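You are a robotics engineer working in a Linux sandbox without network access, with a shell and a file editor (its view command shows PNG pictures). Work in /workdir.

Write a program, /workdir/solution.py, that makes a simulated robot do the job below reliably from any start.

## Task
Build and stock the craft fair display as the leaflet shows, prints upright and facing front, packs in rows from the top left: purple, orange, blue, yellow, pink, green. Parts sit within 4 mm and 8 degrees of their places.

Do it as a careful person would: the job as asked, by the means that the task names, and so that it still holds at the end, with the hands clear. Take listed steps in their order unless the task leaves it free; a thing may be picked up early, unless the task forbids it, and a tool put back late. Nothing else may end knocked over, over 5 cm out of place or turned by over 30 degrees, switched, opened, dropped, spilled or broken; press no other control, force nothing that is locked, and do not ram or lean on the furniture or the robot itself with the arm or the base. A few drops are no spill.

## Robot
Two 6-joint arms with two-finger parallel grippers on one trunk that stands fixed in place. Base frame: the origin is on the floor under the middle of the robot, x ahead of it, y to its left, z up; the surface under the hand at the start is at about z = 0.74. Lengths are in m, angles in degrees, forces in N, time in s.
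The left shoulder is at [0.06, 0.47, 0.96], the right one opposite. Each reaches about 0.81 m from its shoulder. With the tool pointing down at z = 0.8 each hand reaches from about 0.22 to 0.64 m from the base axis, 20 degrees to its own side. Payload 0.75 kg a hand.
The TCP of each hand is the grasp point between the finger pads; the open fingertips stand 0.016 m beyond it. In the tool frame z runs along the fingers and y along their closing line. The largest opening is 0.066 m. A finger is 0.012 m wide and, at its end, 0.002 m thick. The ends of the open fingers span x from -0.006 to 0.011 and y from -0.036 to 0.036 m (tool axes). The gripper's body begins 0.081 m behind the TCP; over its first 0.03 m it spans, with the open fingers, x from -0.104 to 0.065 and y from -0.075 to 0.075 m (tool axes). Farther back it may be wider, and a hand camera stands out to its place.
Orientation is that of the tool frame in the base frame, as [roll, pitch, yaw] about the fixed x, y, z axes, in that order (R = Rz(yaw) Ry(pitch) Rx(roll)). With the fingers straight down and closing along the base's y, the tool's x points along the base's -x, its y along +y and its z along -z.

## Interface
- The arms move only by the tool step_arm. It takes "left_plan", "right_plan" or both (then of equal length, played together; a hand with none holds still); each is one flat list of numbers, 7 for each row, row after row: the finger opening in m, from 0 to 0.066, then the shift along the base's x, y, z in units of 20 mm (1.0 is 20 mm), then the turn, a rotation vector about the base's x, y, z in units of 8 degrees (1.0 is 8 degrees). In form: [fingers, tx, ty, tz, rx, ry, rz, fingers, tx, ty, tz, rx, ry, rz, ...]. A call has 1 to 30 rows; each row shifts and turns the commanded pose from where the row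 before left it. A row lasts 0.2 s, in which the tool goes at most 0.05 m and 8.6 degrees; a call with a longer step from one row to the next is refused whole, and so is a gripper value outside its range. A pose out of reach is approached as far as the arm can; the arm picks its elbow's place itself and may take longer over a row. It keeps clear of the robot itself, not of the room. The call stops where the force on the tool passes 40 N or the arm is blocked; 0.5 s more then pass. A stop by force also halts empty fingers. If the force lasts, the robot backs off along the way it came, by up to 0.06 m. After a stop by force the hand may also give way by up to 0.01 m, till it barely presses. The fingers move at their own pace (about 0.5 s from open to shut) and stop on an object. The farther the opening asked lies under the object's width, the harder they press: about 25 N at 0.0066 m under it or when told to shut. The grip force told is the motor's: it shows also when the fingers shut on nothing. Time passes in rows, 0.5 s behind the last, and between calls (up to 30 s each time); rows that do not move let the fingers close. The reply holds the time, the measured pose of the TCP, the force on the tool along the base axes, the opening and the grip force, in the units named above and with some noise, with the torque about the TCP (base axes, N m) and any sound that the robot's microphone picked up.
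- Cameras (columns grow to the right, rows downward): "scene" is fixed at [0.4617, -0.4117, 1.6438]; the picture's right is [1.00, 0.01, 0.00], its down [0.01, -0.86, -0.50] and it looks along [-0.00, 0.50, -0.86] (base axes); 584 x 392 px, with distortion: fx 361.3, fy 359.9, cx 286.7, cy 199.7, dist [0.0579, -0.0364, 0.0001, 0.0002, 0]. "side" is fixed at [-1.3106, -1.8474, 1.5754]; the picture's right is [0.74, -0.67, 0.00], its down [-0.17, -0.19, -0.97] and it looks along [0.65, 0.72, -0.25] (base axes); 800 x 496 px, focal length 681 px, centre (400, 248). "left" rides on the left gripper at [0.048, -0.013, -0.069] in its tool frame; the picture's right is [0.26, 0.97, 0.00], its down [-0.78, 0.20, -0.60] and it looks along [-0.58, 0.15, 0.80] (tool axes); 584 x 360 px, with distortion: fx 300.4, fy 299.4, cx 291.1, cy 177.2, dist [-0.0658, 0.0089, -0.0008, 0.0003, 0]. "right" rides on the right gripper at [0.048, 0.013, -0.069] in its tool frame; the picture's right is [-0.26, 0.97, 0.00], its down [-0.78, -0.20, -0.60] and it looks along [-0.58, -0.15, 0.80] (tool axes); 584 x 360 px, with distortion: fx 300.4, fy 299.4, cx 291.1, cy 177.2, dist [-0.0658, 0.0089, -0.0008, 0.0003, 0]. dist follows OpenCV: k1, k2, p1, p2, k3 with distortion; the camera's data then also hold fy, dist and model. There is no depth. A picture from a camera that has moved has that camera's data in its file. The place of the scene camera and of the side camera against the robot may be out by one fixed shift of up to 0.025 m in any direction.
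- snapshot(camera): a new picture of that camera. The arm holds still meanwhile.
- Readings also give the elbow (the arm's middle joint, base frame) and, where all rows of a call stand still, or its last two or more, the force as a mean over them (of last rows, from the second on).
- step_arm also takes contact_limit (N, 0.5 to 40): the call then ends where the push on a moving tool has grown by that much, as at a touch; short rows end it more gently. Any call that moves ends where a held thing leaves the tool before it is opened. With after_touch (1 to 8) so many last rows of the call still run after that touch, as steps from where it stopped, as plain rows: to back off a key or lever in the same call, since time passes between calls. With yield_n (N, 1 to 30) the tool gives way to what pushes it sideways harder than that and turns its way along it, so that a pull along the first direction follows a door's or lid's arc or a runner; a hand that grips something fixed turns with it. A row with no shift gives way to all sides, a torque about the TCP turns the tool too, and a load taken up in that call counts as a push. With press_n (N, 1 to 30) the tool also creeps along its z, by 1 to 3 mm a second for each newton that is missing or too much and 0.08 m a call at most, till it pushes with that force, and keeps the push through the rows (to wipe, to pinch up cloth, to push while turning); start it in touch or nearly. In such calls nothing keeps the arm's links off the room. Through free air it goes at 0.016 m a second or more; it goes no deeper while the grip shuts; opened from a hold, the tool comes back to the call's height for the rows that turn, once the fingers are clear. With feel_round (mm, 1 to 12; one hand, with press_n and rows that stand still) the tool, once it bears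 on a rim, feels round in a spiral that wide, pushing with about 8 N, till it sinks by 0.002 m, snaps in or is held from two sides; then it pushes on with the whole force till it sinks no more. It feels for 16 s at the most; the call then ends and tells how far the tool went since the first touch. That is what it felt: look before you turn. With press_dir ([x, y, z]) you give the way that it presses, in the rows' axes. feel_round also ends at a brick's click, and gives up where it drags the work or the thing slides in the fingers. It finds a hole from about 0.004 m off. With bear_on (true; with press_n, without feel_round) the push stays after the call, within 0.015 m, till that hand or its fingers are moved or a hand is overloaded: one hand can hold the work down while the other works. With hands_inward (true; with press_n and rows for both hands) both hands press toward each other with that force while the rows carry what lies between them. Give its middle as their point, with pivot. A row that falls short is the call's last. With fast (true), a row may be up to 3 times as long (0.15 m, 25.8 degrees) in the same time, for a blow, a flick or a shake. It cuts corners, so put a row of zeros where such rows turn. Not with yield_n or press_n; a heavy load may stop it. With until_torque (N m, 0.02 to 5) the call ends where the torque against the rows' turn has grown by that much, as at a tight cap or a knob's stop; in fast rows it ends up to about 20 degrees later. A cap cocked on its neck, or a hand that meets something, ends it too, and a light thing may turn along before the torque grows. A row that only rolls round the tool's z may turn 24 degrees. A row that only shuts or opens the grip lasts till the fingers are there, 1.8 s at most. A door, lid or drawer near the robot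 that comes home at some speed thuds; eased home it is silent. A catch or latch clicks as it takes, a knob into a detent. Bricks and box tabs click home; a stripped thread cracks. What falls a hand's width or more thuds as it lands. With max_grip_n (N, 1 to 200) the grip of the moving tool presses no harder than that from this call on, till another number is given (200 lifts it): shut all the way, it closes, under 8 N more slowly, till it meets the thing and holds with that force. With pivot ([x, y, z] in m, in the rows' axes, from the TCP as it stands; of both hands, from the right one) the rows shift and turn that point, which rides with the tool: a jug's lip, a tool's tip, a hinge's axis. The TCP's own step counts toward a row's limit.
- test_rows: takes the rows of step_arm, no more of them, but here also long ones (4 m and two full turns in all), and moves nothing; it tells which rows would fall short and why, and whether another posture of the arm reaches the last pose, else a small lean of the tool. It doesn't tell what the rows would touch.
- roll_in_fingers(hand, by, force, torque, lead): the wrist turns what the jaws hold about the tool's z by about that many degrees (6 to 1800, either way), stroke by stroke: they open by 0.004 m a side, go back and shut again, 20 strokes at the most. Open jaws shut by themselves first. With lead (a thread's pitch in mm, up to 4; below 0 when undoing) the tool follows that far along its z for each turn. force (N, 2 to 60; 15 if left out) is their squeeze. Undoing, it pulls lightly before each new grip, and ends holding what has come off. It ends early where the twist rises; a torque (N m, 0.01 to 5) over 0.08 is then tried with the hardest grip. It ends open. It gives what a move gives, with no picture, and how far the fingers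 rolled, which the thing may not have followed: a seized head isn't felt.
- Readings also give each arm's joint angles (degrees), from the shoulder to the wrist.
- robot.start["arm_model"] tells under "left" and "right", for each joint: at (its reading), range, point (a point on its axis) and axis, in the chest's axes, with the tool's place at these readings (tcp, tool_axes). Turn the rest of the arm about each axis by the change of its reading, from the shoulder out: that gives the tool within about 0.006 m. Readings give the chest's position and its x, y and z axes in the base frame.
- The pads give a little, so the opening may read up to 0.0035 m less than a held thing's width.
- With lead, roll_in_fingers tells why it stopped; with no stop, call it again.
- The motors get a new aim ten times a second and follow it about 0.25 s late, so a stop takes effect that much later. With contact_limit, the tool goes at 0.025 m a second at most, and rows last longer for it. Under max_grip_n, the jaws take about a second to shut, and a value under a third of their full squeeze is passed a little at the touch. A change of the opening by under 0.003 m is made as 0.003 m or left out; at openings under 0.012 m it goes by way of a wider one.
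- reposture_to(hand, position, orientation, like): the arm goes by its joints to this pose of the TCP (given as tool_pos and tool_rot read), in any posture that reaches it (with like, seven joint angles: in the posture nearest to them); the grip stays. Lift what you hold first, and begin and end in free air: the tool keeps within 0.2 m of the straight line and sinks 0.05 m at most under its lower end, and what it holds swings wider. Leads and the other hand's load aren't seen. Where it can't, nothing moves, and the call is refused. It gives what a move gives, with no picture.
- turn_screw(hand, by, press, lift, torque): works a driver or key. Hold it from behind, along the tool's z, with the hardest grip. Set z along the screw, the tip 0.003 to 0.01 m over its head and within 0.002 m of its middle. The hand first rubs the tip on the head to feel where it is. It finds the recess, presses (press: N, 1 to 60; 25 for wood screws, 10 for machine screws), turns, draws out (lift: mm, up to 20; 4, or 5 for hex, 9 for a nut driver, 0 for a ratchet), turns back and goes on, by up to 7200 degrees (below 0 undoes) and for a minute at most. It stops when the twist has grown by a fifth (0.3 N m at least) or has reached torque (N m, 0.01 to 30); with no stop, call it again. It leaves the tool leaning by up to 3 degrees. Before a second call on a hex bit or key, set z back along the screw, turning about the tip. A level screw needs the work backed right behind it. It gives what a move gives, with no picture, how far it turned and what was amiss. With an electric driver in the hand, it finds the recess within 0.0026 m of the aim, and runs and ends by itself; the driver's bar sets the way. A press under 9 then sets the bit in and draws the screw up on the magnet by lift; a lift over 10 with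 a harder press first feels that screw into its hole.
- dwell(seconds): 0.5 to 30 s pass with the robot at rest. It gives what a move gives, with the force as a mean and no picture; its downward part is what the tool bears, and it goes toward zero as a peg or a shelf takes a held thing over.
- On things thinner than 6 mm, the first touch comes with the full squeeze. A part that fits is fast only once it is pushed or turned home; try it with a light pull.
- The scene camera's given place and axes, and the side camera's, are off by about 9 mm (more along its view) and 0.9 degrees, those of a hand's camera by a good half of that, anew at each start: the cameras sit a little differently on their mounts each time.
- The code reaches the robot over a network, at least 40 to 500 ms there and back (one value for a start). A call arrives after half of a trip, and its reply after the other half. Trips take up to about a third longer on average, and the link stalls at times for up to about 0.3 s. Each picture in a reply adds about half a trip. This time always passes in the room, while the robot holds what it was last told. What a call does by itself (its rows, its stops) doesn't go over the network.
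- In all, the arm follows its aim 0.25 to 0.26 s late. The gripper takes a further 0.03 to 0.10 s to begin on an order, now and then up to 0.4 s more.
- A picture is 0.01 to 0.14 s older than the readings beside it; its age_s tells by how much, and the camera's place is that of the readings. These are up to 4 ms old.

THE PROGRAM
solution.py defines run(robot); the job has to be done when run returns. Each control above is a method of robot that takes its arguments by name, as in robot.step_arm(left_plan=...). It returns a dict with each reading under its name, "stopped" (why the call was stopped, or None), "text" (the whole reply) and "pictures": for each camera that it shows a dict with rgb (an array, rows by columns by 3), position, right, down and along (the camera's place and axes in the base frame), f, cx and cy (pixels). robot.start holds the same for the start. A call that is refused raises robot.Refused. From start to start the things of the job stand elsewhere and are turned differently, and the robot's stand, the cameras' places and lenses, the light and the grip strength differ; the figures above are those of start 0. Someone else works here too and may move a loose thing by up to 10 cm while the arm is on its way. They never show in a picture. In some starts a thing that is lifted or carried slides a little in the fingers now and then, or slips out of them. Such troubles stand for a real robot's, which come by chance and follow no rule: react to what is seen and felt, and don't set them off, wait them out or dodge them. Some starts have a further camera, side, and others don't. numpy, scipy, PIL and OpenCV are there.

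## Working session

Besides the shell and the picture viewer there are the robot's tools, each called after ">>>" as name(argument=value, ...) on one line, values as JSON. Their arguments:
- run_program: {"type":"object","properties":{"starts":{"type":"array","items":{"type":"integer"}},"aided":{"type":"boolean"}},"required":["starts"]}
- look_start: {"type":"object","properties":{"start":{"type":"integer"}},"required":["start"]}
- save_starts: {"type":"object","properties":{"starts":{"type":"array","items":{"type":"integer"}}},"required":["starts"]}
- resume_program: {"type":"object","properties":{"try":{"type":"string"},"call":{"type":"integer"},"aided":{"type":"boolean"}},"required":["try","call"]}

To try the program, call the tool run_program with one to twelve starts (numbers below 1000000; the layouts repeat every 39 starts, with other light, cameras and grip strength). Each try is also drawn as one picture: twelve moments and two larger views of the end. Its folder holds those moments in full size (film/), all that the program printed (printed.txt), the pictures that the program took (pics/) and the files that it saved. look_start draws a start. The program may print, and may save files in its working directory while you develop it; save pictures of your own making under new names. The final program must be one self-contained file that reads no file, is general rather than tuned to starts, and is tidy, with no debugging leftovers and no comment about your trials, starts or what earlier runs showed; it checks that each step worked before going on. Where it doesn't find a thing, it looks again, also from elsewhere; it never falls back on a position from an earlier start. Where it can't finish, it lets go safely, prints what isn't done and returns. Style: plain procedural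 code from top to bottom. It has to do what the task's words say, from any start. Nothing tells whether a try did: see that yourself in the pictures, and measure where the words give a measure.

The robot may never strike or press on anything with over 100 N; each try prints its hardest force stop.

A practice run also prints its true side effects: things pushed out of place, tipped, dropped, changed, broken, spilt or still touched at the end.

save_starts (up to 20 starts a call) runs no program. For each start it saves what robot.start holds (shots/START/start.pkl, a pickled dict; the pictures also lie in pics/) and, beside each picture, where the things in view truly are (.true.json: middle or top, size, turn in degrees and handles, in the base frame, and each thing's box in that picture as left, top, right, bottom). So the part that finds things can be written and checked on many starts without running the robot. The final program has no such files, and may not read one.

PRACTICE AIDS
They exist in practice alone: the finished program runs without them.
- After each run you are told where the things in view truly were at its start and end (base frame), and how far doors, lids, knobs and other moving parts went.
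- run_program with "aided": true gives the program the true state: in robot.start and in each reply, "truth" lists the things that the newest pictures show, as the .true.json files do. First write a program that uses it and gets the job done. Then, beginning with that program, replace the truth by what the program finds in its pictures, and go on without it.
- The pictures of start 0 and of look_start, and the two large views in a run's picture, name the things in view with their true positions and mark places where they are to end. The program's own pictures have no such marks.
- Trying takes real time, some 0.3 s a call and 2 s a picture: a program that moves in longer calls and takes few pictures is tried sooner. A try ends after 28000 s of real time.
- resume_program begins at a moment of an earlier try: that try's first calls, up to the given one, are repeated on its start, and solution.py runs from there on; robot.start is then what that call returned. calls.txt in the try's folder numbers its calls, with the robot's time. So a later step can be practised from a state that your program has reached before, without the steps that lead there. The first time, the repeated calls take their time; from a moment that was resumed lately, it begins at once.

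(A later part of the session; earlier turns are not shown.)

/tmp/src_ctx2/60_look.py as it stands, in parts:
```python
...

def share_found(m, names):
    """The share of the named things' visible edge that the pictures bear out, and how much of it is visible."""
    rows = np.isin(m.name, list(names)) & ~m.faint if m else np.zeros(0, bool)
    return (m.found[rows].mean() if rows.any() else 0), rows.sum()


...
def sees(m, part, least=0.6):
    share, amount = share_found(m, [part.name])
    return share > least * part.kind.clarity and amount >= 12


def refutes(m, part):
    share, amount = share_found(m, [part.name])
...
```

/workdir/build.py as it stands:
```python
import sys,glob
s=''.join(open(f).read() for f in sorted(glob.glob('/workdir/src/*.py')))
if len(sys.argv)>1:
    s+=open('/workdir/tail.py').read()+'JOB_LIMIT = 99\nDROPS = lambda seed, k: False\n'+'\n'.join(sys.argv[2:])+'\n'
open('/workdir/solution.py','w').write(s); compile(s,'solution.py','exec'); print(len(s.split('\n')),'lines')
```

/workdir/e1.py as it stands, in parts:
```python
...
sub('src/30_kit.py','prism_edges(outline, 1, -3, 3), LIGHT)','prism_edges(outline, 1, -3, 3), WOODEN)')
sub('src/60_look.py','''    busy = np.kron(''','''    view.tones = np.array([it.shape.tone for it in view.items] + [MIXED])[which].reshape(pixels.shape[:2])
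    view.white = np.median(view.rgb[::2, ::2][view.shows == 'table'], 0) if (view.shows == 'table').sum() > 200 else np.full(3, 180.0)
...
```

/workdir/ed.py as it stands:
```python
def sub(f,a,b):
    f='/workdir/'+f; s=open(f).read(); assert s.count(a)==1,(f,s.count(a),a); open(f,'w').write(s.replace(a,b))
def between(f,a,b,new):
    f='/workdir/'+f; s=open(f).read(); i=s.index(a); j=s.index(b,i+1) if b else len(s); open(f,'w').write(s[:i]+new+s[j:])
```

View /workdir/v/m.png

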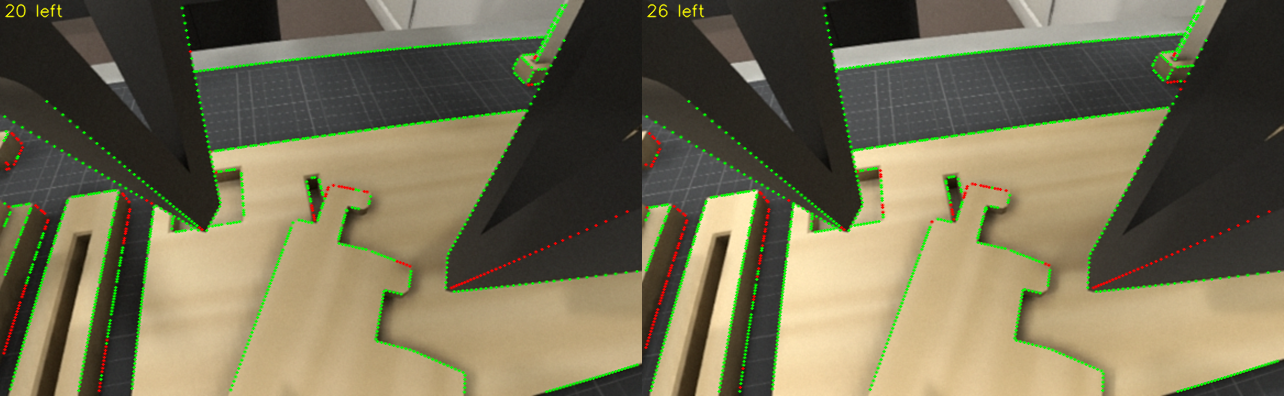

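```bash
cd /workdir && cat src/70_plan.py
```

```text
# ---------------------------------------------------------------- planning: room, routes and views

MARGIN, BACK, HOVER = 24, 38, 18
PARKED = np.array([12, -15, 100, 0, 85, 0.0])


def pose_of(part):
    return chain_frame(part.chain)


def in_hand(arm):
    return chain_frame(arm.part.chain[1:])


def other_arm(world, arm):
    return world.arms[arm is world.arms[0]]


def finger_gap(arm):
    return int(round(arm.grip_width if arm.part else arm.opening))


def fixed(world):
    """What stands fast, as obstacles."""
    return ([(shape, world.base.T if name == 'base' else np.eye(4)) for name, shape in world.fixtures.items()]
            + [(shape, np.eye(4)) for shape in world.room] + [(world.stand, world.arms[0].first_base @ inv(world.arms[0].shoulder))])


def bulks(parts):
    return [(p.kind.bulk, pose_of(p)) for p in parts]


def standing(world, but=None):
    return fixed(world) + bulks(p for p in on_table(world) if p is not but)


def arm_bodies(arm, q, opening=None):
    """The shapes of an arm and of what it holds, with their clouds and their frames at q."""
    upper, fore, tool = arm_frames(arm, q)
    shapes = [hand_shape(arm.side, finger_gap(arm) if opening is None else opening), *link_shapes()]
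    bodies = [(shape, shape.cloud, F) for shape, F in zip(shapes, (tool, upper, fore))]
    if arm.part:
        bodies.append((arm.part.kind.bulk, arm.part.kind.cloud, tool @ in_hand(arm)))
    return bodies


def swept_by(arm, postures):
    return [(shape, F) for shape, _, frames in arm_bodies(arm, np.array(postures)) for F in frames]


def room_for(arm, q, obstacles, most=MARGIN, opening=None):
    room = np.full(len(q), float(most))
    for _, cloud, frames in arm_bodies(arm, q, opening):
        close_in(room, cloud, frames, obstacles)
    return room


def posture_cost(q):
    """The price of a nearly stretched elbow or a nearly straight wrist; inf beyond the joints' limits."""
    cost = (np.maximum(48 - q[..., 2], 0) / 14) ** 2 + (np.maximum(32 - q[..., 4], 0) / 10) ** 2
    return np.where(((q > LOW) & (q < HIGH)).all(-1), cost, np.inf)


def room_cost(room):
    return np.where(room > 2.5, (12 / np.maximum(room, 1)) ** 2, np.inf)


def swing_cost(q, r):
    return np.abs((q - r) * [2, 2, 1.5, 1, 1, 1]).max(-1) / 100


def joint_line(arm, a, b):
    """Postures from a to b, with the rows that it takes to get to each."""
    path = np.linspace(a, b, int(np.abs((b - a) * [7, 7, 5, 2, 2, 1]).max() / 9) + 2)
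    tool = tool_at(arm, path)
    far, angle = gap(tool[:-1], tool[1:])
    rows = np.maximum.reduce([far / 40, angle / 7.6, np.abs(np.diff(path, axis=0)).max(1) / 9])
    return path, np.r_[0, np.cumsum(rows + 1e-6)]


def escapes(arm, q):
    """Postures next to q that lead away from the table."""
    tool = tool_at(arm, q)
    moved = joints_for(arm, np.array([raised(tool, 45), raised(tool, 100), raised(drawn_back(tool, 50), 15)]))
    options = np.vstack([moved, q - np.outer([7, 14, 24], np.eye(6)[1])])
    return [q] + list(options[np.isfinite(posture_cost(options)) & (np.abs(options - q).max(1) < 50)])


def find_route(arm, goal, obstacles):
    """The quickest route found that keeps its distance, with the most that it falls short of that distance."""
    start, rng = arm.plan[-1], np.random.default_rng(0)
    ends = np.array([start, goal])
    end_tools, end_room = tool_at(arm, ends), room_for(arm, ends, obstacles)
    checked = {}

    def overhang(path):
        """A mild price on carrying a part out to the table's front edge."""
        x = tool_at(arm, path)[:, 0, 3]
        return min(min(-190, end_tools[:, 0, 3].min() - 20) - x.min(), 60) / 20 if arm.part else -np.inf

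    def shortfall(a, b):
        key = (*a, *b)
        if key not in checked:
            path = joint_line(arm, a, b)[0]
            far, angle = zip(*(gap(T, tool_at(arm, path)) for T in end_tools))
            wanted = (end_room[:, None] - 1.5 + 0.2 * (np.array(far) + np.array(angle))).min(0)
            checked[key] = max((np.minimum(wanted, MARGIN) - room_for(arm, path, obstacles)).max(), overhang(path))
        return checked[key]

    def duration(route):
        return swing_cost(np.array(route[:-1]), np.array(route[1:])).sum()

    pairs = list(itertools.product(escapes(arm, start), escapes(arm, goal)))
    detours = np.clip((start + goal) / 2 + rng.normal([-8, -20, 10, 0, 0, 0], [15, 15, 15, 20, 20, 20], (12, 6)), LOW, HIGH)
    plain = sorted(([start, a, b, goal] for a, b in pairs), key=duration)
    roundabout = sorted(([start, a, c, b, goal] for a, b in pairs for c in detours), key=duration)
    best = None, np.inf
    for route in plain + roundabout:
        short = -np.inf
        for k in np.argsort([np.abs(b - a).max() for a, b in zip(route, route[1:])]):
            if short < best[1]:
                short = max(short, shortfall(route[k], route[k + 1]))
        if short < best[1]:
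            best = route, short
        if best[1] <= 0 or len(checked) > (160 if best[1] > 4 else 70):
            break
    return best


def follow(arm, route):
    """Queue a route, slower at its ends and bends."""
    for a, b in zip(route, route[1:]):
        path, rows = joint_line(arm, a, b)
        if rows[-1] > 0.01:
            pace = np.ones(int(np.ceil(rows[-1] + 1.2)))
            pace[0], pace[-1] = 0.5, 0.3
            at = np.cumsum(pace) / pace.sum() * rows[-1]
            add_rows(arm, np.array([np.interp(at, rows, joint) for joint in path.T]).T)


def make_way(world, arm, bodies, refuge):
    """Queue a move of the arm toward the posture refuge, till it is well clear of the bodies."""
    tool = tool_at(arm, arm.plan[-1])
    options = np.vstack([joints_for(arm, np.array([raised(tool, 70), raised(drawn_back(tool, 70), 60)])),
                         np.linspace(escapes(arm, arm.plan[-1])[-1], PARKED, 7)])
    options = options[np.isfinite(posture_cost(options))] if refuge is None else refuge[None]
    clear = np.flatnonzero(room_for(arm, options, bodies + standing(world), MARGIN + 20) >= MARGIN + 20 * (refuge is None))
    travel(world, arm, options[clear[0]] if len(clear) else PARKED)


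def travel(world, arm, goal, then=(), refuge=None):
    """Queue a safe move to the posture goal, with the other arm clear of it and of the postures in then."""
    other, table = other_arm(world, arm), standing(world)
    if len(then) and room_for(arm, np.array([goal, *then]), swept_by(other, other.plan[-1:])).min() < MARGIN:
        make_way(world, other, swept_by(arm, [arm.plan[-1], goal, *then]), refuge)
    route, short = find_route(arm, goal, table + swept_by(other, other.plan[-1:]))
    if short > 4 and len(then) and not other.part and np.abs(other.plan[-1] - PARKED).max() > 5:
        travel(world, other, PARKED)
        return travel(world, arm, goal)
    if short > MARGIN - 10:
        raise Setback(f'no free way for the {arm.name} arm')
    path, meanwhile = np.vstack([joint_line(arm, a, b)[0] for a, b in zip(route, route[1:])]), other.plan[len(arm.rows):-1]
    if meanwhile and room_for(arm, path[::2], swept_by(other, meanwhile[::2]), MARGIN + 10).min() < MARGIN + 10:
        pause(arm, len(other.rows) - len(arm.rows))
    pause(other, max(len(arm.rows) - len(other.rows), 0) * bool(other.rows))
    follow(arm, route)


def stand_by(arm, T, obstacles):
    """A pose near T that has room for the errors of a quick move, and from which the way to T is straight."""
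    ways = unit([Z, Z - 0.4 * X, Z - X, Z + 0.4 * X, Z - T[:3, 2]])
    steps = np.arange(0, 85, 12.0)
    poses = frame(ways[:, None] * steps[:, None]) @ T
    q = joints_for(arm, poses.reshape(-1, 4, 4))
    room = np.where(np.isfinite(posture_cost(q)), room_for(arm, q, obstacles, MARGIN - 2), -9).reshape(len(ways), -1)
    usable = np.cumprod(room > room[:, :1] - 1, 1)
    return poses[np.unravel_index(np.argmax(usable * (100 + room - 0.08 * steps)), room.shape)]


def hidden(eye, points, obstacles):
    blocked = np.zeros(len(points), bool)
    for shape, T in obstacles:
        local = inv(T)
        blocked |= ray_hits(shape, put(local, eye), (points - eye) @ local[:3, :3].T) < 1
    return blocked


def past_fingers(arm, points):
    """Which points, given in the frame of the arm's camera, lie in its picture and clear of its open fingers."""
    rays, eye = cells((-0.95, 0.96), (-0.55, 0.56), 0.025) + Z, arm.mount.T
    clear = ~hidden(put(eye, 12 * Z), put(eye, 300 * rays.reshape(-1, 3)), [(hand_shape(arm.side, WIDE_OPEN), np.eye(4))])
    clear = np.pad(clear.reshape(rays.shape[:2]), 1)
    index = np.round((points[..., :2] / np.maximum(points[..., 2:], 1) - rays[0, 0, :2]) / 0.025).astype(int) + 1
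    index = np.clip(index, 0, np.array(clear.shape) - 1)
    return clear[index[..., 0], index[..., 1]]


def find_view(world, arm, points, near, far, others, slope=(15, 80), wish=0.7, heading=(-126, 126)):
    """A posture from which the arm's camera sees the points, clear of the table's things and of the others;
    None if there is none. wish is what the sight is worth against the way there."""
    rng, count = np.random.default_rng(world.effort), 5000
    down, heading, distance = (rng.uniform(*span, count) for span in (np.radians(slope), np.radians(heading), (near, far)))
    sight = np.c_[np.cos(down) * np.cos(heading), np.cos(down) * np.sin(heading), -np.sin(down)]
    right = unit(np.cross(sight, rng.normal(size=(count, 3))))
    targets = points.mean(0) + rng.normal(size=(count, 3)) * points.std(0) / 2
    cameras = frame(targets - sight * distance[:, None], np.stack([right, np.cross(sight, right), sight], -1)) @ spin(0, 9)
    q = joints_for(arm, cameras @ inv(arm.mount.T))
    cost = 0.5 * posture_cost(q) + 1.2 * swing_cost(q, arm.plan[-1]) + distance / 100
    cameras, q, cost = (v[np.isfinite(cost)] for v in (cameras, q, cost))
    framed = past_fingers(arm, put(inv(cameras), points))
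    order = np.argsort(cost + wish / (framed.mean(1) + 0.02) ** 1.5)
    obstacles, chosen = standing(world) + others, []
    for some in np.array_split(order, 1 + len(order) // 200):
        chosen += list(some[room_for(arm, q[some], obstacles, MARGIN + 6, WIDE_OPEN) >= MARGIN + 6][:40 - len(chosen)])
        if len(chosen) >= 20:
            break
    for k in chosen:
        cost[k] += wish / ((framed[k] & ~hidden(cameras[k, :3, 3], points, obstacles)).mean() + 0.02) ** 1.5
    return q[min(chosen, key=lambda k: cost[k])] if chosen else None


# ---------------------------------------------------------------- planning: grips and handovers

HANDOVER_COST = 7


def some_grips(grips, rows):
    return Bag(T=grips.T[rows], width=grips.width[rows], cost=grips.cost[rows], lean=grips.lean, sink=grips.sink)


def held_grip(arm):
    return Bag(T=inv(in_hand(arm))[None], width=np.array([arm.grip_width]), cost=np.zeros(1), lean=np.eye(4), sink=0)


def grip_costs(kind, grips):
    """The price of a grip by itself: far from the part's middle, its weight has a long lever."""
    return grips.cost + (length(put(grips.T, PAD) - kind.shape.centre) / 60) ** 2


def station_costs(arm, kind, grips, pose, lift, obstacles):
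    """The price of taking or leaving the part at pose with each grip, and the posture there."""
    T = pose @ grips.lean @ grips.T
    stops = np.stack([T, drawn_back(T, 12), drawn_back(T, 25), drawn_back(T, BACK), raised(T, lift / 2), raised(T, lift)])
    q = joints_for(arm, stops[[0, 3, 5]])
    lever = (np.cross(put(pose, kind.shape.centre) - put(T, PAD), Z) * T[:, :3, 1]).sum(1)
    looking_up = np.maximum((T @ arm.mount.T)[:, 2, 2] + 0.5, 0)
    cost = posture_cost(q).max(0) + (lever / 30) ** 2 + 3 * looking_up + swing_cost(q[0], PARKED) / 2
    cost[np.abs(q - q[0]).max((0, 2)) > 40] = np.inf
    for width in np.unique(grips.width):
        rows = np.flatnonzero(np.isfinite(cost) & (grips.width == width))
        room = np.full(len(rows), 14.0)
        for k, stop in enumerate(stops[:, rows]):
            close_in(room, hand_shape(arm.side, opening_for(width) if k < 4 else int(width)).cloud, stop, obstacles)
        close_in(room, link_shapes()[1].cloud, arm_frames(arm, q[0, rows])[1], obstacles)
        cost[rows] += room_cost(room)
    return cost, q[0]


def hands_room(giver, given, taken):
    """The room between the two hands for each pair of grips, as one comes in and the other leaves."""
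    room = np.full(len(given.T), 16.0)
    for a, b in set(zip(given.width, taken.width)):
        rows = np.flatnonzero((given.width == a) & (taken.width == b))
        part = room[rows]
        for leave, come in [(0, 0), (0, 19), (19, 0), (0, BACK), (BACK, 0)]:
            frames = inv(drawn_back(given.T[rows], leave)) @ drawn_back(taken.T[rows], come)
            close_in(part, hand_shape(-giver.side, opening_for(b)).cloud, frames,
                     [(hand_shape(giver.side, opening_for(a)), np.eye(4))])
        room[rows] = part
    return room


def best_pairs(giver, given, before, taken, after, limit, count=4):
    """The cheapest pairs of grips that fit on the part together, as (price, giver's grip, taker's grip)."""
    i, j = np.flatnonzero(before < limit), np.flatnonzero(after < limit)
    i, j = np.repeat(i, len(j)), np.tile(j, len(i))
    spine = np.array([(3, 0, 10), (0, 0, -10), (0, 0, -30), (0, 0, -50), (0, 0, -85), (0, 60, -85), (0, -60, -85),
                      (50, 0, -80), (-85, 0, -115), (0, 0, -140)])
    girth = np.array([8, 13, 20, 26, 22, 18, 18, 10, 20, 38])
    order = np.argsort(before[i] + after[j], kind='stable')
    pairs = []
    for first in range(0, min(len(order), 60000), 1500):
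        a, b = i[order[first:first + 1500]], j[order[first:first + 1500]]
        if before[a[0]] + after[b[0]] + 1 > limit:
            break
        apart = length(put(given.T[a], spine)[:, :, None] - put(taken.T[b], spine)[:, None]) - girth - girth[:, None]
        likely = apart.min((1, 2)) > np.where(np.maximum(given.width[a], taken.width[b]) > 30, -8, 4)
        a, b = a[likely], b[likely]
        price = before[a] + after[b] + 1.5 * room_cost(hands_room(giver, some_grips(given, a), some_grips(taken, b)))
        pairs = sorted(pairs + [p for p in zip(price, a, b) if p[0] < limit])[:count]
        if len(pairs) == count:
            limit = pairs[-1][0]
    return pairs


def find_meeting(world, giver, given, taken, near, onward, part):
    """Where in the air the part can change hands: its pose, or None. near and onward are the two arms'
    postures before and after; given and taken are single grips."""
    taker, rng, count = other_arm(world, giver), np.random.default_rng(world.effort), 3000
    between = (giver.base[:3, 3] + taker.base[:3, 3]) / 2
    middles = np.c_[rng.uniform(-150, -30, count), between[1] + rng.uniform(-110, 110, count), rng.uniform(150, 290, count)]
    swings = rng.normal(size=(count, 3)) * rng.uniform(10, 80, (count, 1))
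    R = Rotation.from_rotvec(swings, degrees=True).as_matrix() @ (tool_at(giver, near) @ inv(given.T[0]))[:3, :3]
    poses = frame(middles, R) @ frame(-part.kind.shape.centre)
    stops = [joints_for(arm, np.stack([poses @ g.T, drawn_back(poses @ g.T, BACK + 15)])) for arm, g in ((giver, given), (taker, taken))]
    cost = 2 * (swing_cost(stops[0][0], near) + swing_cost(stops[1][0], onward)) + swing_cost(stops[1][0], taker.q)
    for q in stops:
        cost += 2 * posture_cost(q - [0, 0, 12, 0, 8, 0]).max(0) + np.where(np.abs(q[1] - q[0]).max(1) < 30, 0, np.inf)
    chosen = np.argsort(cost)[:150]
    chosen = chosen[np.isfinite(cost[chosen])]
    room, table = np.full(len(chosen), MARGIN + 6.0), standing(world, part)
    close_in(room, part.kind.cloud, poses[chosen], table)
    for arm, q, grip in zip((giver, taker), stops, (given, taken)):
        for k in (0, 1):
            close_in(room, hand_shape(arm.side, opening_for(grip.width[0])).cloud, tool_at(arm, q[k, chosen]), table)
    for k in chosen[room >= MARGIN + 6][:20]:
        bodies = [arm_bodies(arm, q[:, k], 20)[:3] for arm, q in zip((giver, taker), stops)]
        spare = np.full(2, float(MARGIN))
        for mine, theirs in (bodies, bodies[::-1]):
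            for _, cloud, frames in mine:
                close_in(spare, cloud, frames, [(shape, F[0]) for shape, _, F in theirs[1:]])
        if spare.min() >= MARGIN:
            return poses[k]
    return None


def ends_for(world, part, goal, lift, obstacles):
    """For each arm, the price of leaving the part at its goal with each grip, the way round and the posture."""
    ends = {}
    for arm in world.arms:
        found = [station_costs(arm, part.kind, part.kind.grips, goal @ spin(2, t), lift, obstacles) for t in part.kind.turns]
        cost, q = (np.array(column) for column in zip(*found))
        way, rows = cost.argmin(0), np.arange(cost.shape[1])
        ends[arm.name] = Bag(cost=cost[way, rows] + grip_costs(part.kind, part.kind.grips), q=q[way, rows])
    return ends


def plan_from(world, part, arm, grips, before, postures, ends, limit, twice=False):
    """The cheapest way on from one of the grips by a handover, or by two, as a plan; None if there is none."""
    taker, all_grips = other_arm(world, arm), part.kind.grips
    after, onward = ends[taker.name].cost, ends[taker.name].q
    if twice:
        between, after = grip_costs(part.kind, all_grips), np.full(len(after), np.inf)
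        firsts = best_pairs(arm, grips, before, all_grips, between, limit, 300)
        usable = np.where(np.isin(np.arange(len(after)), [b for _, _, b in firsts]), between, np.inf)
        for price, a, _ in reversed(best_pairs(taker, all_grips, usable, all_grips, ends[arm.name].cost, limit, 12)):
            after[a] = price + HANDOVER_COST
        onward = np.tile(PARKED, (len(after), 1))
    for price, a, b in best_pairs(arm, grips, before, all_grips, after, limit - HANDOVER_COST, 8):
        given, taken = some_grips(grips, [a]), some_grips(all_grips, [b])
        pose = find_meeting(world, arm, given, taken, postures[a], onward[b], part)
        if pose is not None:
            return Bag(cost=price + HANDOVER_COST, part=part, arm=arm, grip=given, taken=taken, meeting=pose)
    return None


def lift_for(part):
    return (part.kind.depth if part.state == 'placed' else 12 * (part.state == 'stored')) + HOVER + 6


def ways_to_take(world, part, pose, obstacles):
    """For each arm and each set of grips: the price of taking the part at pose with each grip, and the posture."""
    for arm, grips in itertools.product(world.arms, [part.kind.grips] + part.kind.makeshifts * (part.state == 'loose')):
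        yield arm, grips, *station_costs(arm, part.kind, grips, pose, lift_for(part), obstacles)


def plan_pick(world, parts, ends, limit=90):
    """The cheapest of the parts to bring to the goal, with the arm and the grip to take it by."""
    best, starts = None, []
    for part in parts:
        for arm, grips, cost, q in ways_to_take(world, part, pose_of(part), standing(world, part)):
            starts.append((cost + grip_costs(part.kind, grips), q, part, arm, grips))
            if not grips.sink:
                total = cost + grips.cost - part.kind.grips.cost + ends[arm.name].cost + swing_cost(q, ends[arm.name].q)
                if total.min() < limit:
                    limit = total.min()
                    best = Bag(cost=limit, part=part, arm=arm, grip=some_grips(grips, [total.argmin()]), taken=None)
    for twice in (False, True):
        for cost, q, part, arm, grips in sorted(starts, key=lambda s: s[0].min()):
            if cost.min() + HANDOVER_COST * (1 + 3 * twice) < limit:
                plan = plan_from(world, part, arm, grips, cost, q, ends, limit, twice)
                if plan:
                    best, limit = plan, plan.cost
    return best
```

```bash
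cd /workdir && cat src/40_fit.py; diff /tmp/src_before_ctx/40_fit.py src/40_fit.py
```

```text
# ---------------------------------------------------------------- fitting shapes to pictures
# A node is a frame with a Gaussian prior. A view has a chain of nodes that leads to its camera,
# and items: shapes, each with the chain of nodes that leads to it.

EDGE_NOISE, SHAPE_ERROR = 1.2, 0.22


def node(T, sigma=None, cov=None):
    if sigma is not None:
        cov = np.diag(np.square(np.asarray(sigma, float)))
    return Bag(T=T.copy(), T0=T.copy(), cov=cov, post=cov)


def spread(mm, degrees):
    return [mm] * 3 + [degrees] * 3


def chain_frame(chain):
    T = np.eye(4)
    for n in chain:
        T = T @ n.T
    return T


def item(shape, chain, name=''):
    return Bag(shape=shape, chain=list(chain), name=name)


def make_view(picture, chain):
    lens = (picture['f'], picture.get('fy', picture['f']), picture['cx'], picture['cy'],
            np.array(picture.get('dist', np.zeros(5)), float))
    return Bag(rgb=np.asarray(picture['rgb'], np.float32), lens=lens, chain=list(chain), items=[])


def project(view, points):
    """Pixels of points that are given in the camera's frame."""
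    fx, fy, cx, cy, (k1, k2, p1, p2, k3) = view.lens
    x, y = (points[..., i] / np.maximum(points[..., 2], 1.0) for i in (0, 1))
    r2 = np.minimum(x * x + y * y, 2.0)
    k = 1 + r2 * (k1 + r2 * (k2 + r2 * k3))
    return np.stack([fx * (x * k + 2 * p1 * x * y + p2 * (r2 + 2 * x * x)) + cx,
                     fy * (y * k + p1 * (r2 + 2 * y * y) + 2 * p2 * x * y) + cy], -1)


def pixel_rays(view, pixels):
    fx, fy, cx, cy, dist = view.lens
    K = np.array([[fx, 0, cx], [0, fy, cy], [0, 0, 1]])
    xy = cv2.undistortPoints(np.asarray(pixels, float).reshape(-1, 1, 2), K, dist).reshape(-1, 2)
    return np.c_[xy, np.ones(len(xy))]


def in_picture(view, pixels, margin=3):
    h, w = view.rgb.shape[:2]
    return ((pixels >= margin) & (pixels <= np.array([w, h]) - 1 - margin)).all(-1)


def colours_at(view, pixels):
    pixels = pixels.astype(np.float32)
    return cv2.remap(view.rgb, pixels[..., 0], pixels[..., 1], cv2.INTER_LINEAR, borderMode=cv2.BORDER_REPLICATE)


def cast(view, rays, skip=()):
    """The first item that each ray of the camera meets: its t and its number (-1 for none)."""
    camera = chain_frame(view.chain)
    first, which = np.full(len(rays), np.inf), np.full(len(rays), -1)
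    for k, it in enumerate(view.items):
        if it.name not in skip:
            T = inv(chain_frame(it.chain)) @ camera
            t = ray_hits(it.shape, T[:3, 3], rays @ T[:3, :3].T)
            which[t < first] = k
            first = np.minimum(first, t)
    return first, which


def edge_samples(view, chosen, step):
    """Points on the visible edges of the chosen items, about step pixels apart, in the camera's frame."""
    to_camera = inv(chain_frame(view.chain))
    rows = []
    for k in chosen:
        s, T = view.items[k].shape, to_camera @ chain_frame(view.items[k].chain)
        sight = unit(inv(T)[:3, 3] - s.p)
        f1, f2 = (sight * s.n1).sum(1), (sight * s.n2).sum(1)
        seen = np.choose(s.rule.astype(int),
                         [np.maximum(f1, f2) > 0.03, f1 > 0.03, (f1 > 0.03) & (f2 < 0), f1 * f2 < 0, f1 > 0.28])
        p = put(T, s.p)
        i = np.flatnonzero(seen & (p[:, 2] > 15) & in_picture(view, project(view, p)))
        along = s.along[i] @ T[:3, :3].T
        run = project(view, p[i] + along * 0.05) - project(view, p[i] - along * 0.05)
        scale = length(run) * 10
        keep = (np.diff(np.floor(np.cumsum(scale * SPACING) / step), prepend=0) > 0) & (s.end[i] * scale > 1.5)
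        i, run = i[keep], unit(run[keep])
        upward = np.where((f1 > f2)[i, None], s.n1[i], s.n2[i]) @ chain_frame(view.items[k].chain)[2, :3]
        rows.append(np.c_[p[i], put(T, s.p[i] + s.lift[i]), s.dark[i] @ T[:3, :3].T, run[:, 1], -run[:, 0],
                          np.full(len(i), k), i, (f1[i] > 0) & (f2[i] > 0) & (s.rule[i] < 4), (upward > 0.9) & (s.rule[i] == 0)])
    rows = np.vstack(rows)
    p, probe, dark, normal = rows[:, :3], rows[:, 3:6], rows[:, 6:9], rows[:, 9:11]
    own = rows[:, 11].astype(int)
    aside = np.c_[normal, np.zeros(len(p))] * probe[:, 2:] * 2.5 / view.lens[0]
    t, which = cast(view, np.vstack([probe, p + aside, p - aside]))
    t, which = t.reshape(3, -1), which.reshape(3, -1)
    covered = (t[1:] < 0.97) & (which[1:] != own)
    keep = (t[0] > 0.999) & ~covered.any(0)
    tones = np.array([it.shape.tone for it in view.items] + [MIXED])[which]
    polarity = np.where(tones[1] * tones[2] < 0, np.sign(tones[1]), 0)
    alike = (tones[1] == tones[2]) & ((tones[1] == DARK) | ((tones[1] == WOODEN) & (rows[:, 14] > 0)))
    towards_dark = ((project(view, p + 0.1 * dark) - project(view, p)) * normal).sum(1)
    polarity = np.where(np.abs(dark).sum(1) > 0, -np.sign(towards_dark), polarity)
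    return Bag(p=p[keep], normal=normal[keep], item=own[keep], sample=rows[keep, 12].astype(int),
               faint=((rows[:, 13] > 0) | alike)[keep], polarity=polarity[keep], pixel=project(view, p[keep]))


def edge_candidates(view, s, reach, count):
    """The strongest steps in colour within reach across each sample: their offsets in pixels, and their weights."""
    offsets = np.arange(-int(np.max(reach)) - 1.5, int(np.max(reach)) + 1.6, 0.5)
    line = s.pixel[:, None] + offsets[:, None] * s.normal[:, None]
    run = np.c_[-s.normal[:, 1], s.normal[:, 0]][:, None]
    strips = [colours_at(view, line + k * run) for k in (-2, -1, 0, 1, 2)]
    profile = sum(strips) / 5
    rise = profile[:, 3:] - profile[:, :-3]
    size = np.sqrt((rise ** 2).mean(2))
    slant = np.sqrt(((strips[3] + strips[4] - strips[0] - strips[1]) ** 2).mean(2))[:, 1:-2] / 4
    before, middle, after = size[:, :-2], size[:, 1:-1], size[:, 2:]
    contrast = middle / (4 + 0.035 * profile[:, 2:-3].mean(2))
    weight = np.clip(contrast - 0.6, 0, None) ** 2
    weight = weight / (weight + 2) / (1 + (slant[:, 1:-1] / (0.45 * middle + 1)) ** 4)
    weight *= (middle >= before) & (middle > after) & in_picture(view, line[:, 2:-3], 2)
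    weight *= np.where(rise[:, 1:-1].sum(2) * s.polarity[:, None] < 0, 0.03, 1)
    weight *= 0.4 + 0.6 * middle / (cv2.dilate(middle, np.ones((1, 13))) + 1e-6)
    weight *= np.abs(offsets[2:-3] + 0.25) <= np.reshape(reach, (-1, 1))
    fine = 0.25 * (before - after) / np.minimum(before - 2 * middle + after, -1e-6)
    best = np.argsort(-weight, 1)[:, :count]
    where = offsets[2:-3] + 0.25 + np.clip(fine, -0.25, 0.25)
    return np.take_along_axis(where, best, 1), np.take_along_axis(weight, best, 1)


def edge_pull(view, s):
    """How far each sample moves along its normal, in pixels, for each mm along the camera's axes."""
    nudge = 0.05 * np.eye(3)[:, None]
    return ((project(view, s.p + nudge) - project(view, s.p - nudge)) * s.normal).sum(2).T * 10


def edge_jacobian(view, s, free):
    """How far each sample moves along its normal, in pixels, for each motion of each free node."""
    pull = edge_pull(view, s)
    to_camera = inv(chain_frame(view.chain))
    J = np.zeros((len(s.p), 6 * len(free)))
    chains = [(view.chain, np.ones(len(s.p), bool), -1)]
    chains += [(view.items[k].chain, s.item == k, 1) for k in np.unique(s.item)]
    for chain, rows, sign in chains:
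        T = to_camera
        for n in chain:
            T = T @ n.T
            for j in [j for j, f in enumerate(free) if f is n]:
                J[rows, 6 * j:6 * j + 3] += sign * pull[rows] @ T[:3, :3]
                lever = np.cross(s.p[rows] - T[:3, 3], pull[rows])
                J[rows, 6 * j + 3:6 * j + 6] += sign * np.radians(lever @ T[:3, :3])
    return J


def moves_with(view, it, free):
    return any(any(n is f for n in it.chain) != any(n is f for n in view.chain) for f in free)


def measure(views, free, names, cov, step, most):
    """Look for the edges of the named items (all, without names) as far as cov lets them stray."""
    parts = []
    for v, view in enumerate(views):
        chosen = [k for k, it in enumerate(view.items)
                  if len(it.shape.p) and (names is None or it.name in names) and moves_with(view, it, free)]
        s = edge_samples(view, chosen, step) if chosen else None
        if s is None or not len(s.p):
            continue
        J = edge_jacobian(view, s, free)
        stray = np.sqrt(((J @ cov) * J).sum(1))
        play = SHAPE_ERROR * view.lens[0] / s.p[:, 2]
        where, weight = edge_candidates(view, s, np.clip(3 * stray + 2.5 + 2 * play, 3, 70), most)
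        parts.append((J, where, weight, stray, play, np.array([view.items[k].name for k in s.item]), s.faint,
                      np.full(len(J), v), s.pixel, s.normal, s.sample))
    if not parts:
        return None
    fields = ('J', 'where', 'weight', 'stray', 'play', 'name', 'faint', 'view', 'pixel', 'normal', 'sample')
    return Bag(**{f: np.concatenate(column) for f, column in zip(fields, zip(*parts))})


def settle(m, starts, mean, info, widths):
    """Pull each start toward the edge candidates, ever more narrowly. Gives the results and their scores."""
    d, J = starts.copy(), m.J
    outer = (J[:, :, None] * J[:, None, :]).reshape(len(J), -1) if len(d) > 1 else None
    for width in widths:
        width = np.hypot(np.reshape(width, (-1, 1)), m.play).astype(np.float32)
        miss = (m.where[None] - (d @ J.T)[:, :, None]).astype(np.float32)
        like = m.weight * np.exp(-0.5 * (miss / width[..., None]) ** 2)
        total = like.sum(2) + 0.12
        trust = np.where(m.faint, 0.5, 1) / np.maximum(EDGE_NOISE, 2 * width) ** 2
        w, pull = like.sum(2) / total * trust, (like * miss).sum(2) / total * trust
        A = info + ((w @ outer).reshape(len(d), *info.shape) if len(d) > 1 else ((J.T * w) @ J)[None])
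        d = d + np.linalg.solve(A, (pull @ J + (mean - d) @ info)[..., None])[..., 0]
    score = np.log(total / 0.12).sum(1) - 1.5 * (((d - mean) @ info) * (d - mean)).sum(1)
    return d, score, A, like.sum(2)


def fit(views, free, names=None, tries=40, rounds=3, settled=(), reach=1):
    """Move the free nodes until the items' edges lie on the edges in the pictures. With tries, reach times
    their priors is searched first, but for the settled nodes. Gives the last measurement, or None."""
    size = 6 * len(free)
    prior = np.zeros((size, size))
    for j, n in enumerate(free):
        prior[6 * j:6 * j + 6, 6 * j:6 * j + 6] = n.cov
    info, rng, m = np.linalg.inv(prior), np.random.default_rng(0), None
    searched = reach * np.repeat([all(n is not other for other in settled) for n in free], 6)
    for k in range(rounds):
        mean = np.concatenate([to_six(inv(n.T) @ n.T0) for n in free])
        wide = k == 0 and tries > 0
        m = measure(views, free, names, prior * np.outer(searched, searched) * wide, 7 if wide else 4, 5 if wide else 2)
        if m is None:
            return None
        if wide:
            starts = rng.standard_normal((tries, size)) @ np.linalg.cholesky(prior).T * searched
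            starts[0] = 0
            top = np.clip(np.sqrt((m.stray ** 2).sum() / (1 + (m.stray > 0).sum())) * 0.35, 1.5, 8)
            d, score, A, like = settle(m, starts, mean, info, np.geomspace(np.resize([top, top, 0.5 * top + 0.4], tries), 0.8, 10))
        else:
            d, score, A, like = settle(m, np.zeros((1, size)), mean, info,
                                       [1.5, 1.2, 1, 0.8, 0.6] if k < rounds - 1 else [0.8, 0.6, 0.45, 0.45, 0.45])
        best = np.argmax(score)
        m.cov, m.score, m.found = np.linalg.inv(A[best]), score[best], like[best] > 0.1
        for j, n in enumerate(free):
            n.T = n.T @ from_six(d[best, 6 * j:6 * j + 6])
            n.post = m.cov[6 * j:6 * j + 6, 6 * j:6 * j + 6]
    return m

92a93
>         upward = np.where((f1 > f2)[i, None], s.n1[i], s.n2[i]) @ chain_frame(view.items[k].chain)[2, :3]
94c95
<                           np.full(len(i), k), i, (f1[i] > 0) & (f2[i] > 0) & (s.rule[i] < 4)])
---
>                           np.full(len(i), k), i, (f1[i] > 0) & (f2[i] > 0) & (s.rule[i] < 4), (upward > 0.9) & (s.rule[i] == 0)])
103,104c104,106
<     tones = np.sign([it.shape.tone for it in view.items] + [MIXED])[which]
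<     polarity = np.where(tones[1] * tones[2] < 0, tones[1], 0)
---
>     tones = np.array([it.shape.tone for it in view.items] + [MIXED])[which]
>     polarity = np.where(tones[1] * tones[2] < 0, np.sign(tones[1]), 0)
>     alike = (tones[1] == tones[2]) & ((tones[1] == DARK) | ((tones[1] == WOODEN) & (rows[:, 14] > 0)))
108,109c110
<                faint=((rows[:, 13] > 0) | (tones[1] + tones[2] == 2 * DARK))[keep],
<                polarity=polarity[keep], pixel=project(view, p[keep]))
---
>                faint=((rows[:, 13] > 0) | alike)[keep], polarity=polarity[keep], pixel=project(view, p[keep]))
```

```bash
cd /workdir && python - <<'E'
exec(open('ed.py').read())
sub('src/60_look.py','''def share_found(m, names):
    """The share of the named things' visible edge that the pictures bear out, and how much of it is visible."""
    rows = np.isin(m.name, list(names)) & ~m.faint if m else np.zeros(0, bool)
''','''def share_found(m, names, faint=False):
    """The share of the named things' visible edge that the pictures bear out, and how much of it is visible."""
    rows = np.isin(m.name, list(names)) & (~m.faint | faint) if m else np.zeros(0, bool)
''')
sub('src/60_look.py','''    share, amount = share_found(m, [part.name])
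    return share > least * part.kind.clarity and amount >= 12
''','''    share, amount = share_found(m, [part.name])
    whole_share, whole_amount = share_found(m, [part.name], True)
    least *= part.kind.clarity
    return (share > least and amount >= 12) or (whole_share > least and whole_amount >= 40 + 3 * amount)
''')
E
python build.py dev 'JOB_LIMIT=3' 'DROPS=lambda seed,k: k in (0,1,2)' 'MOST_SETBACKS=5'
```

```text
2558 lines
```

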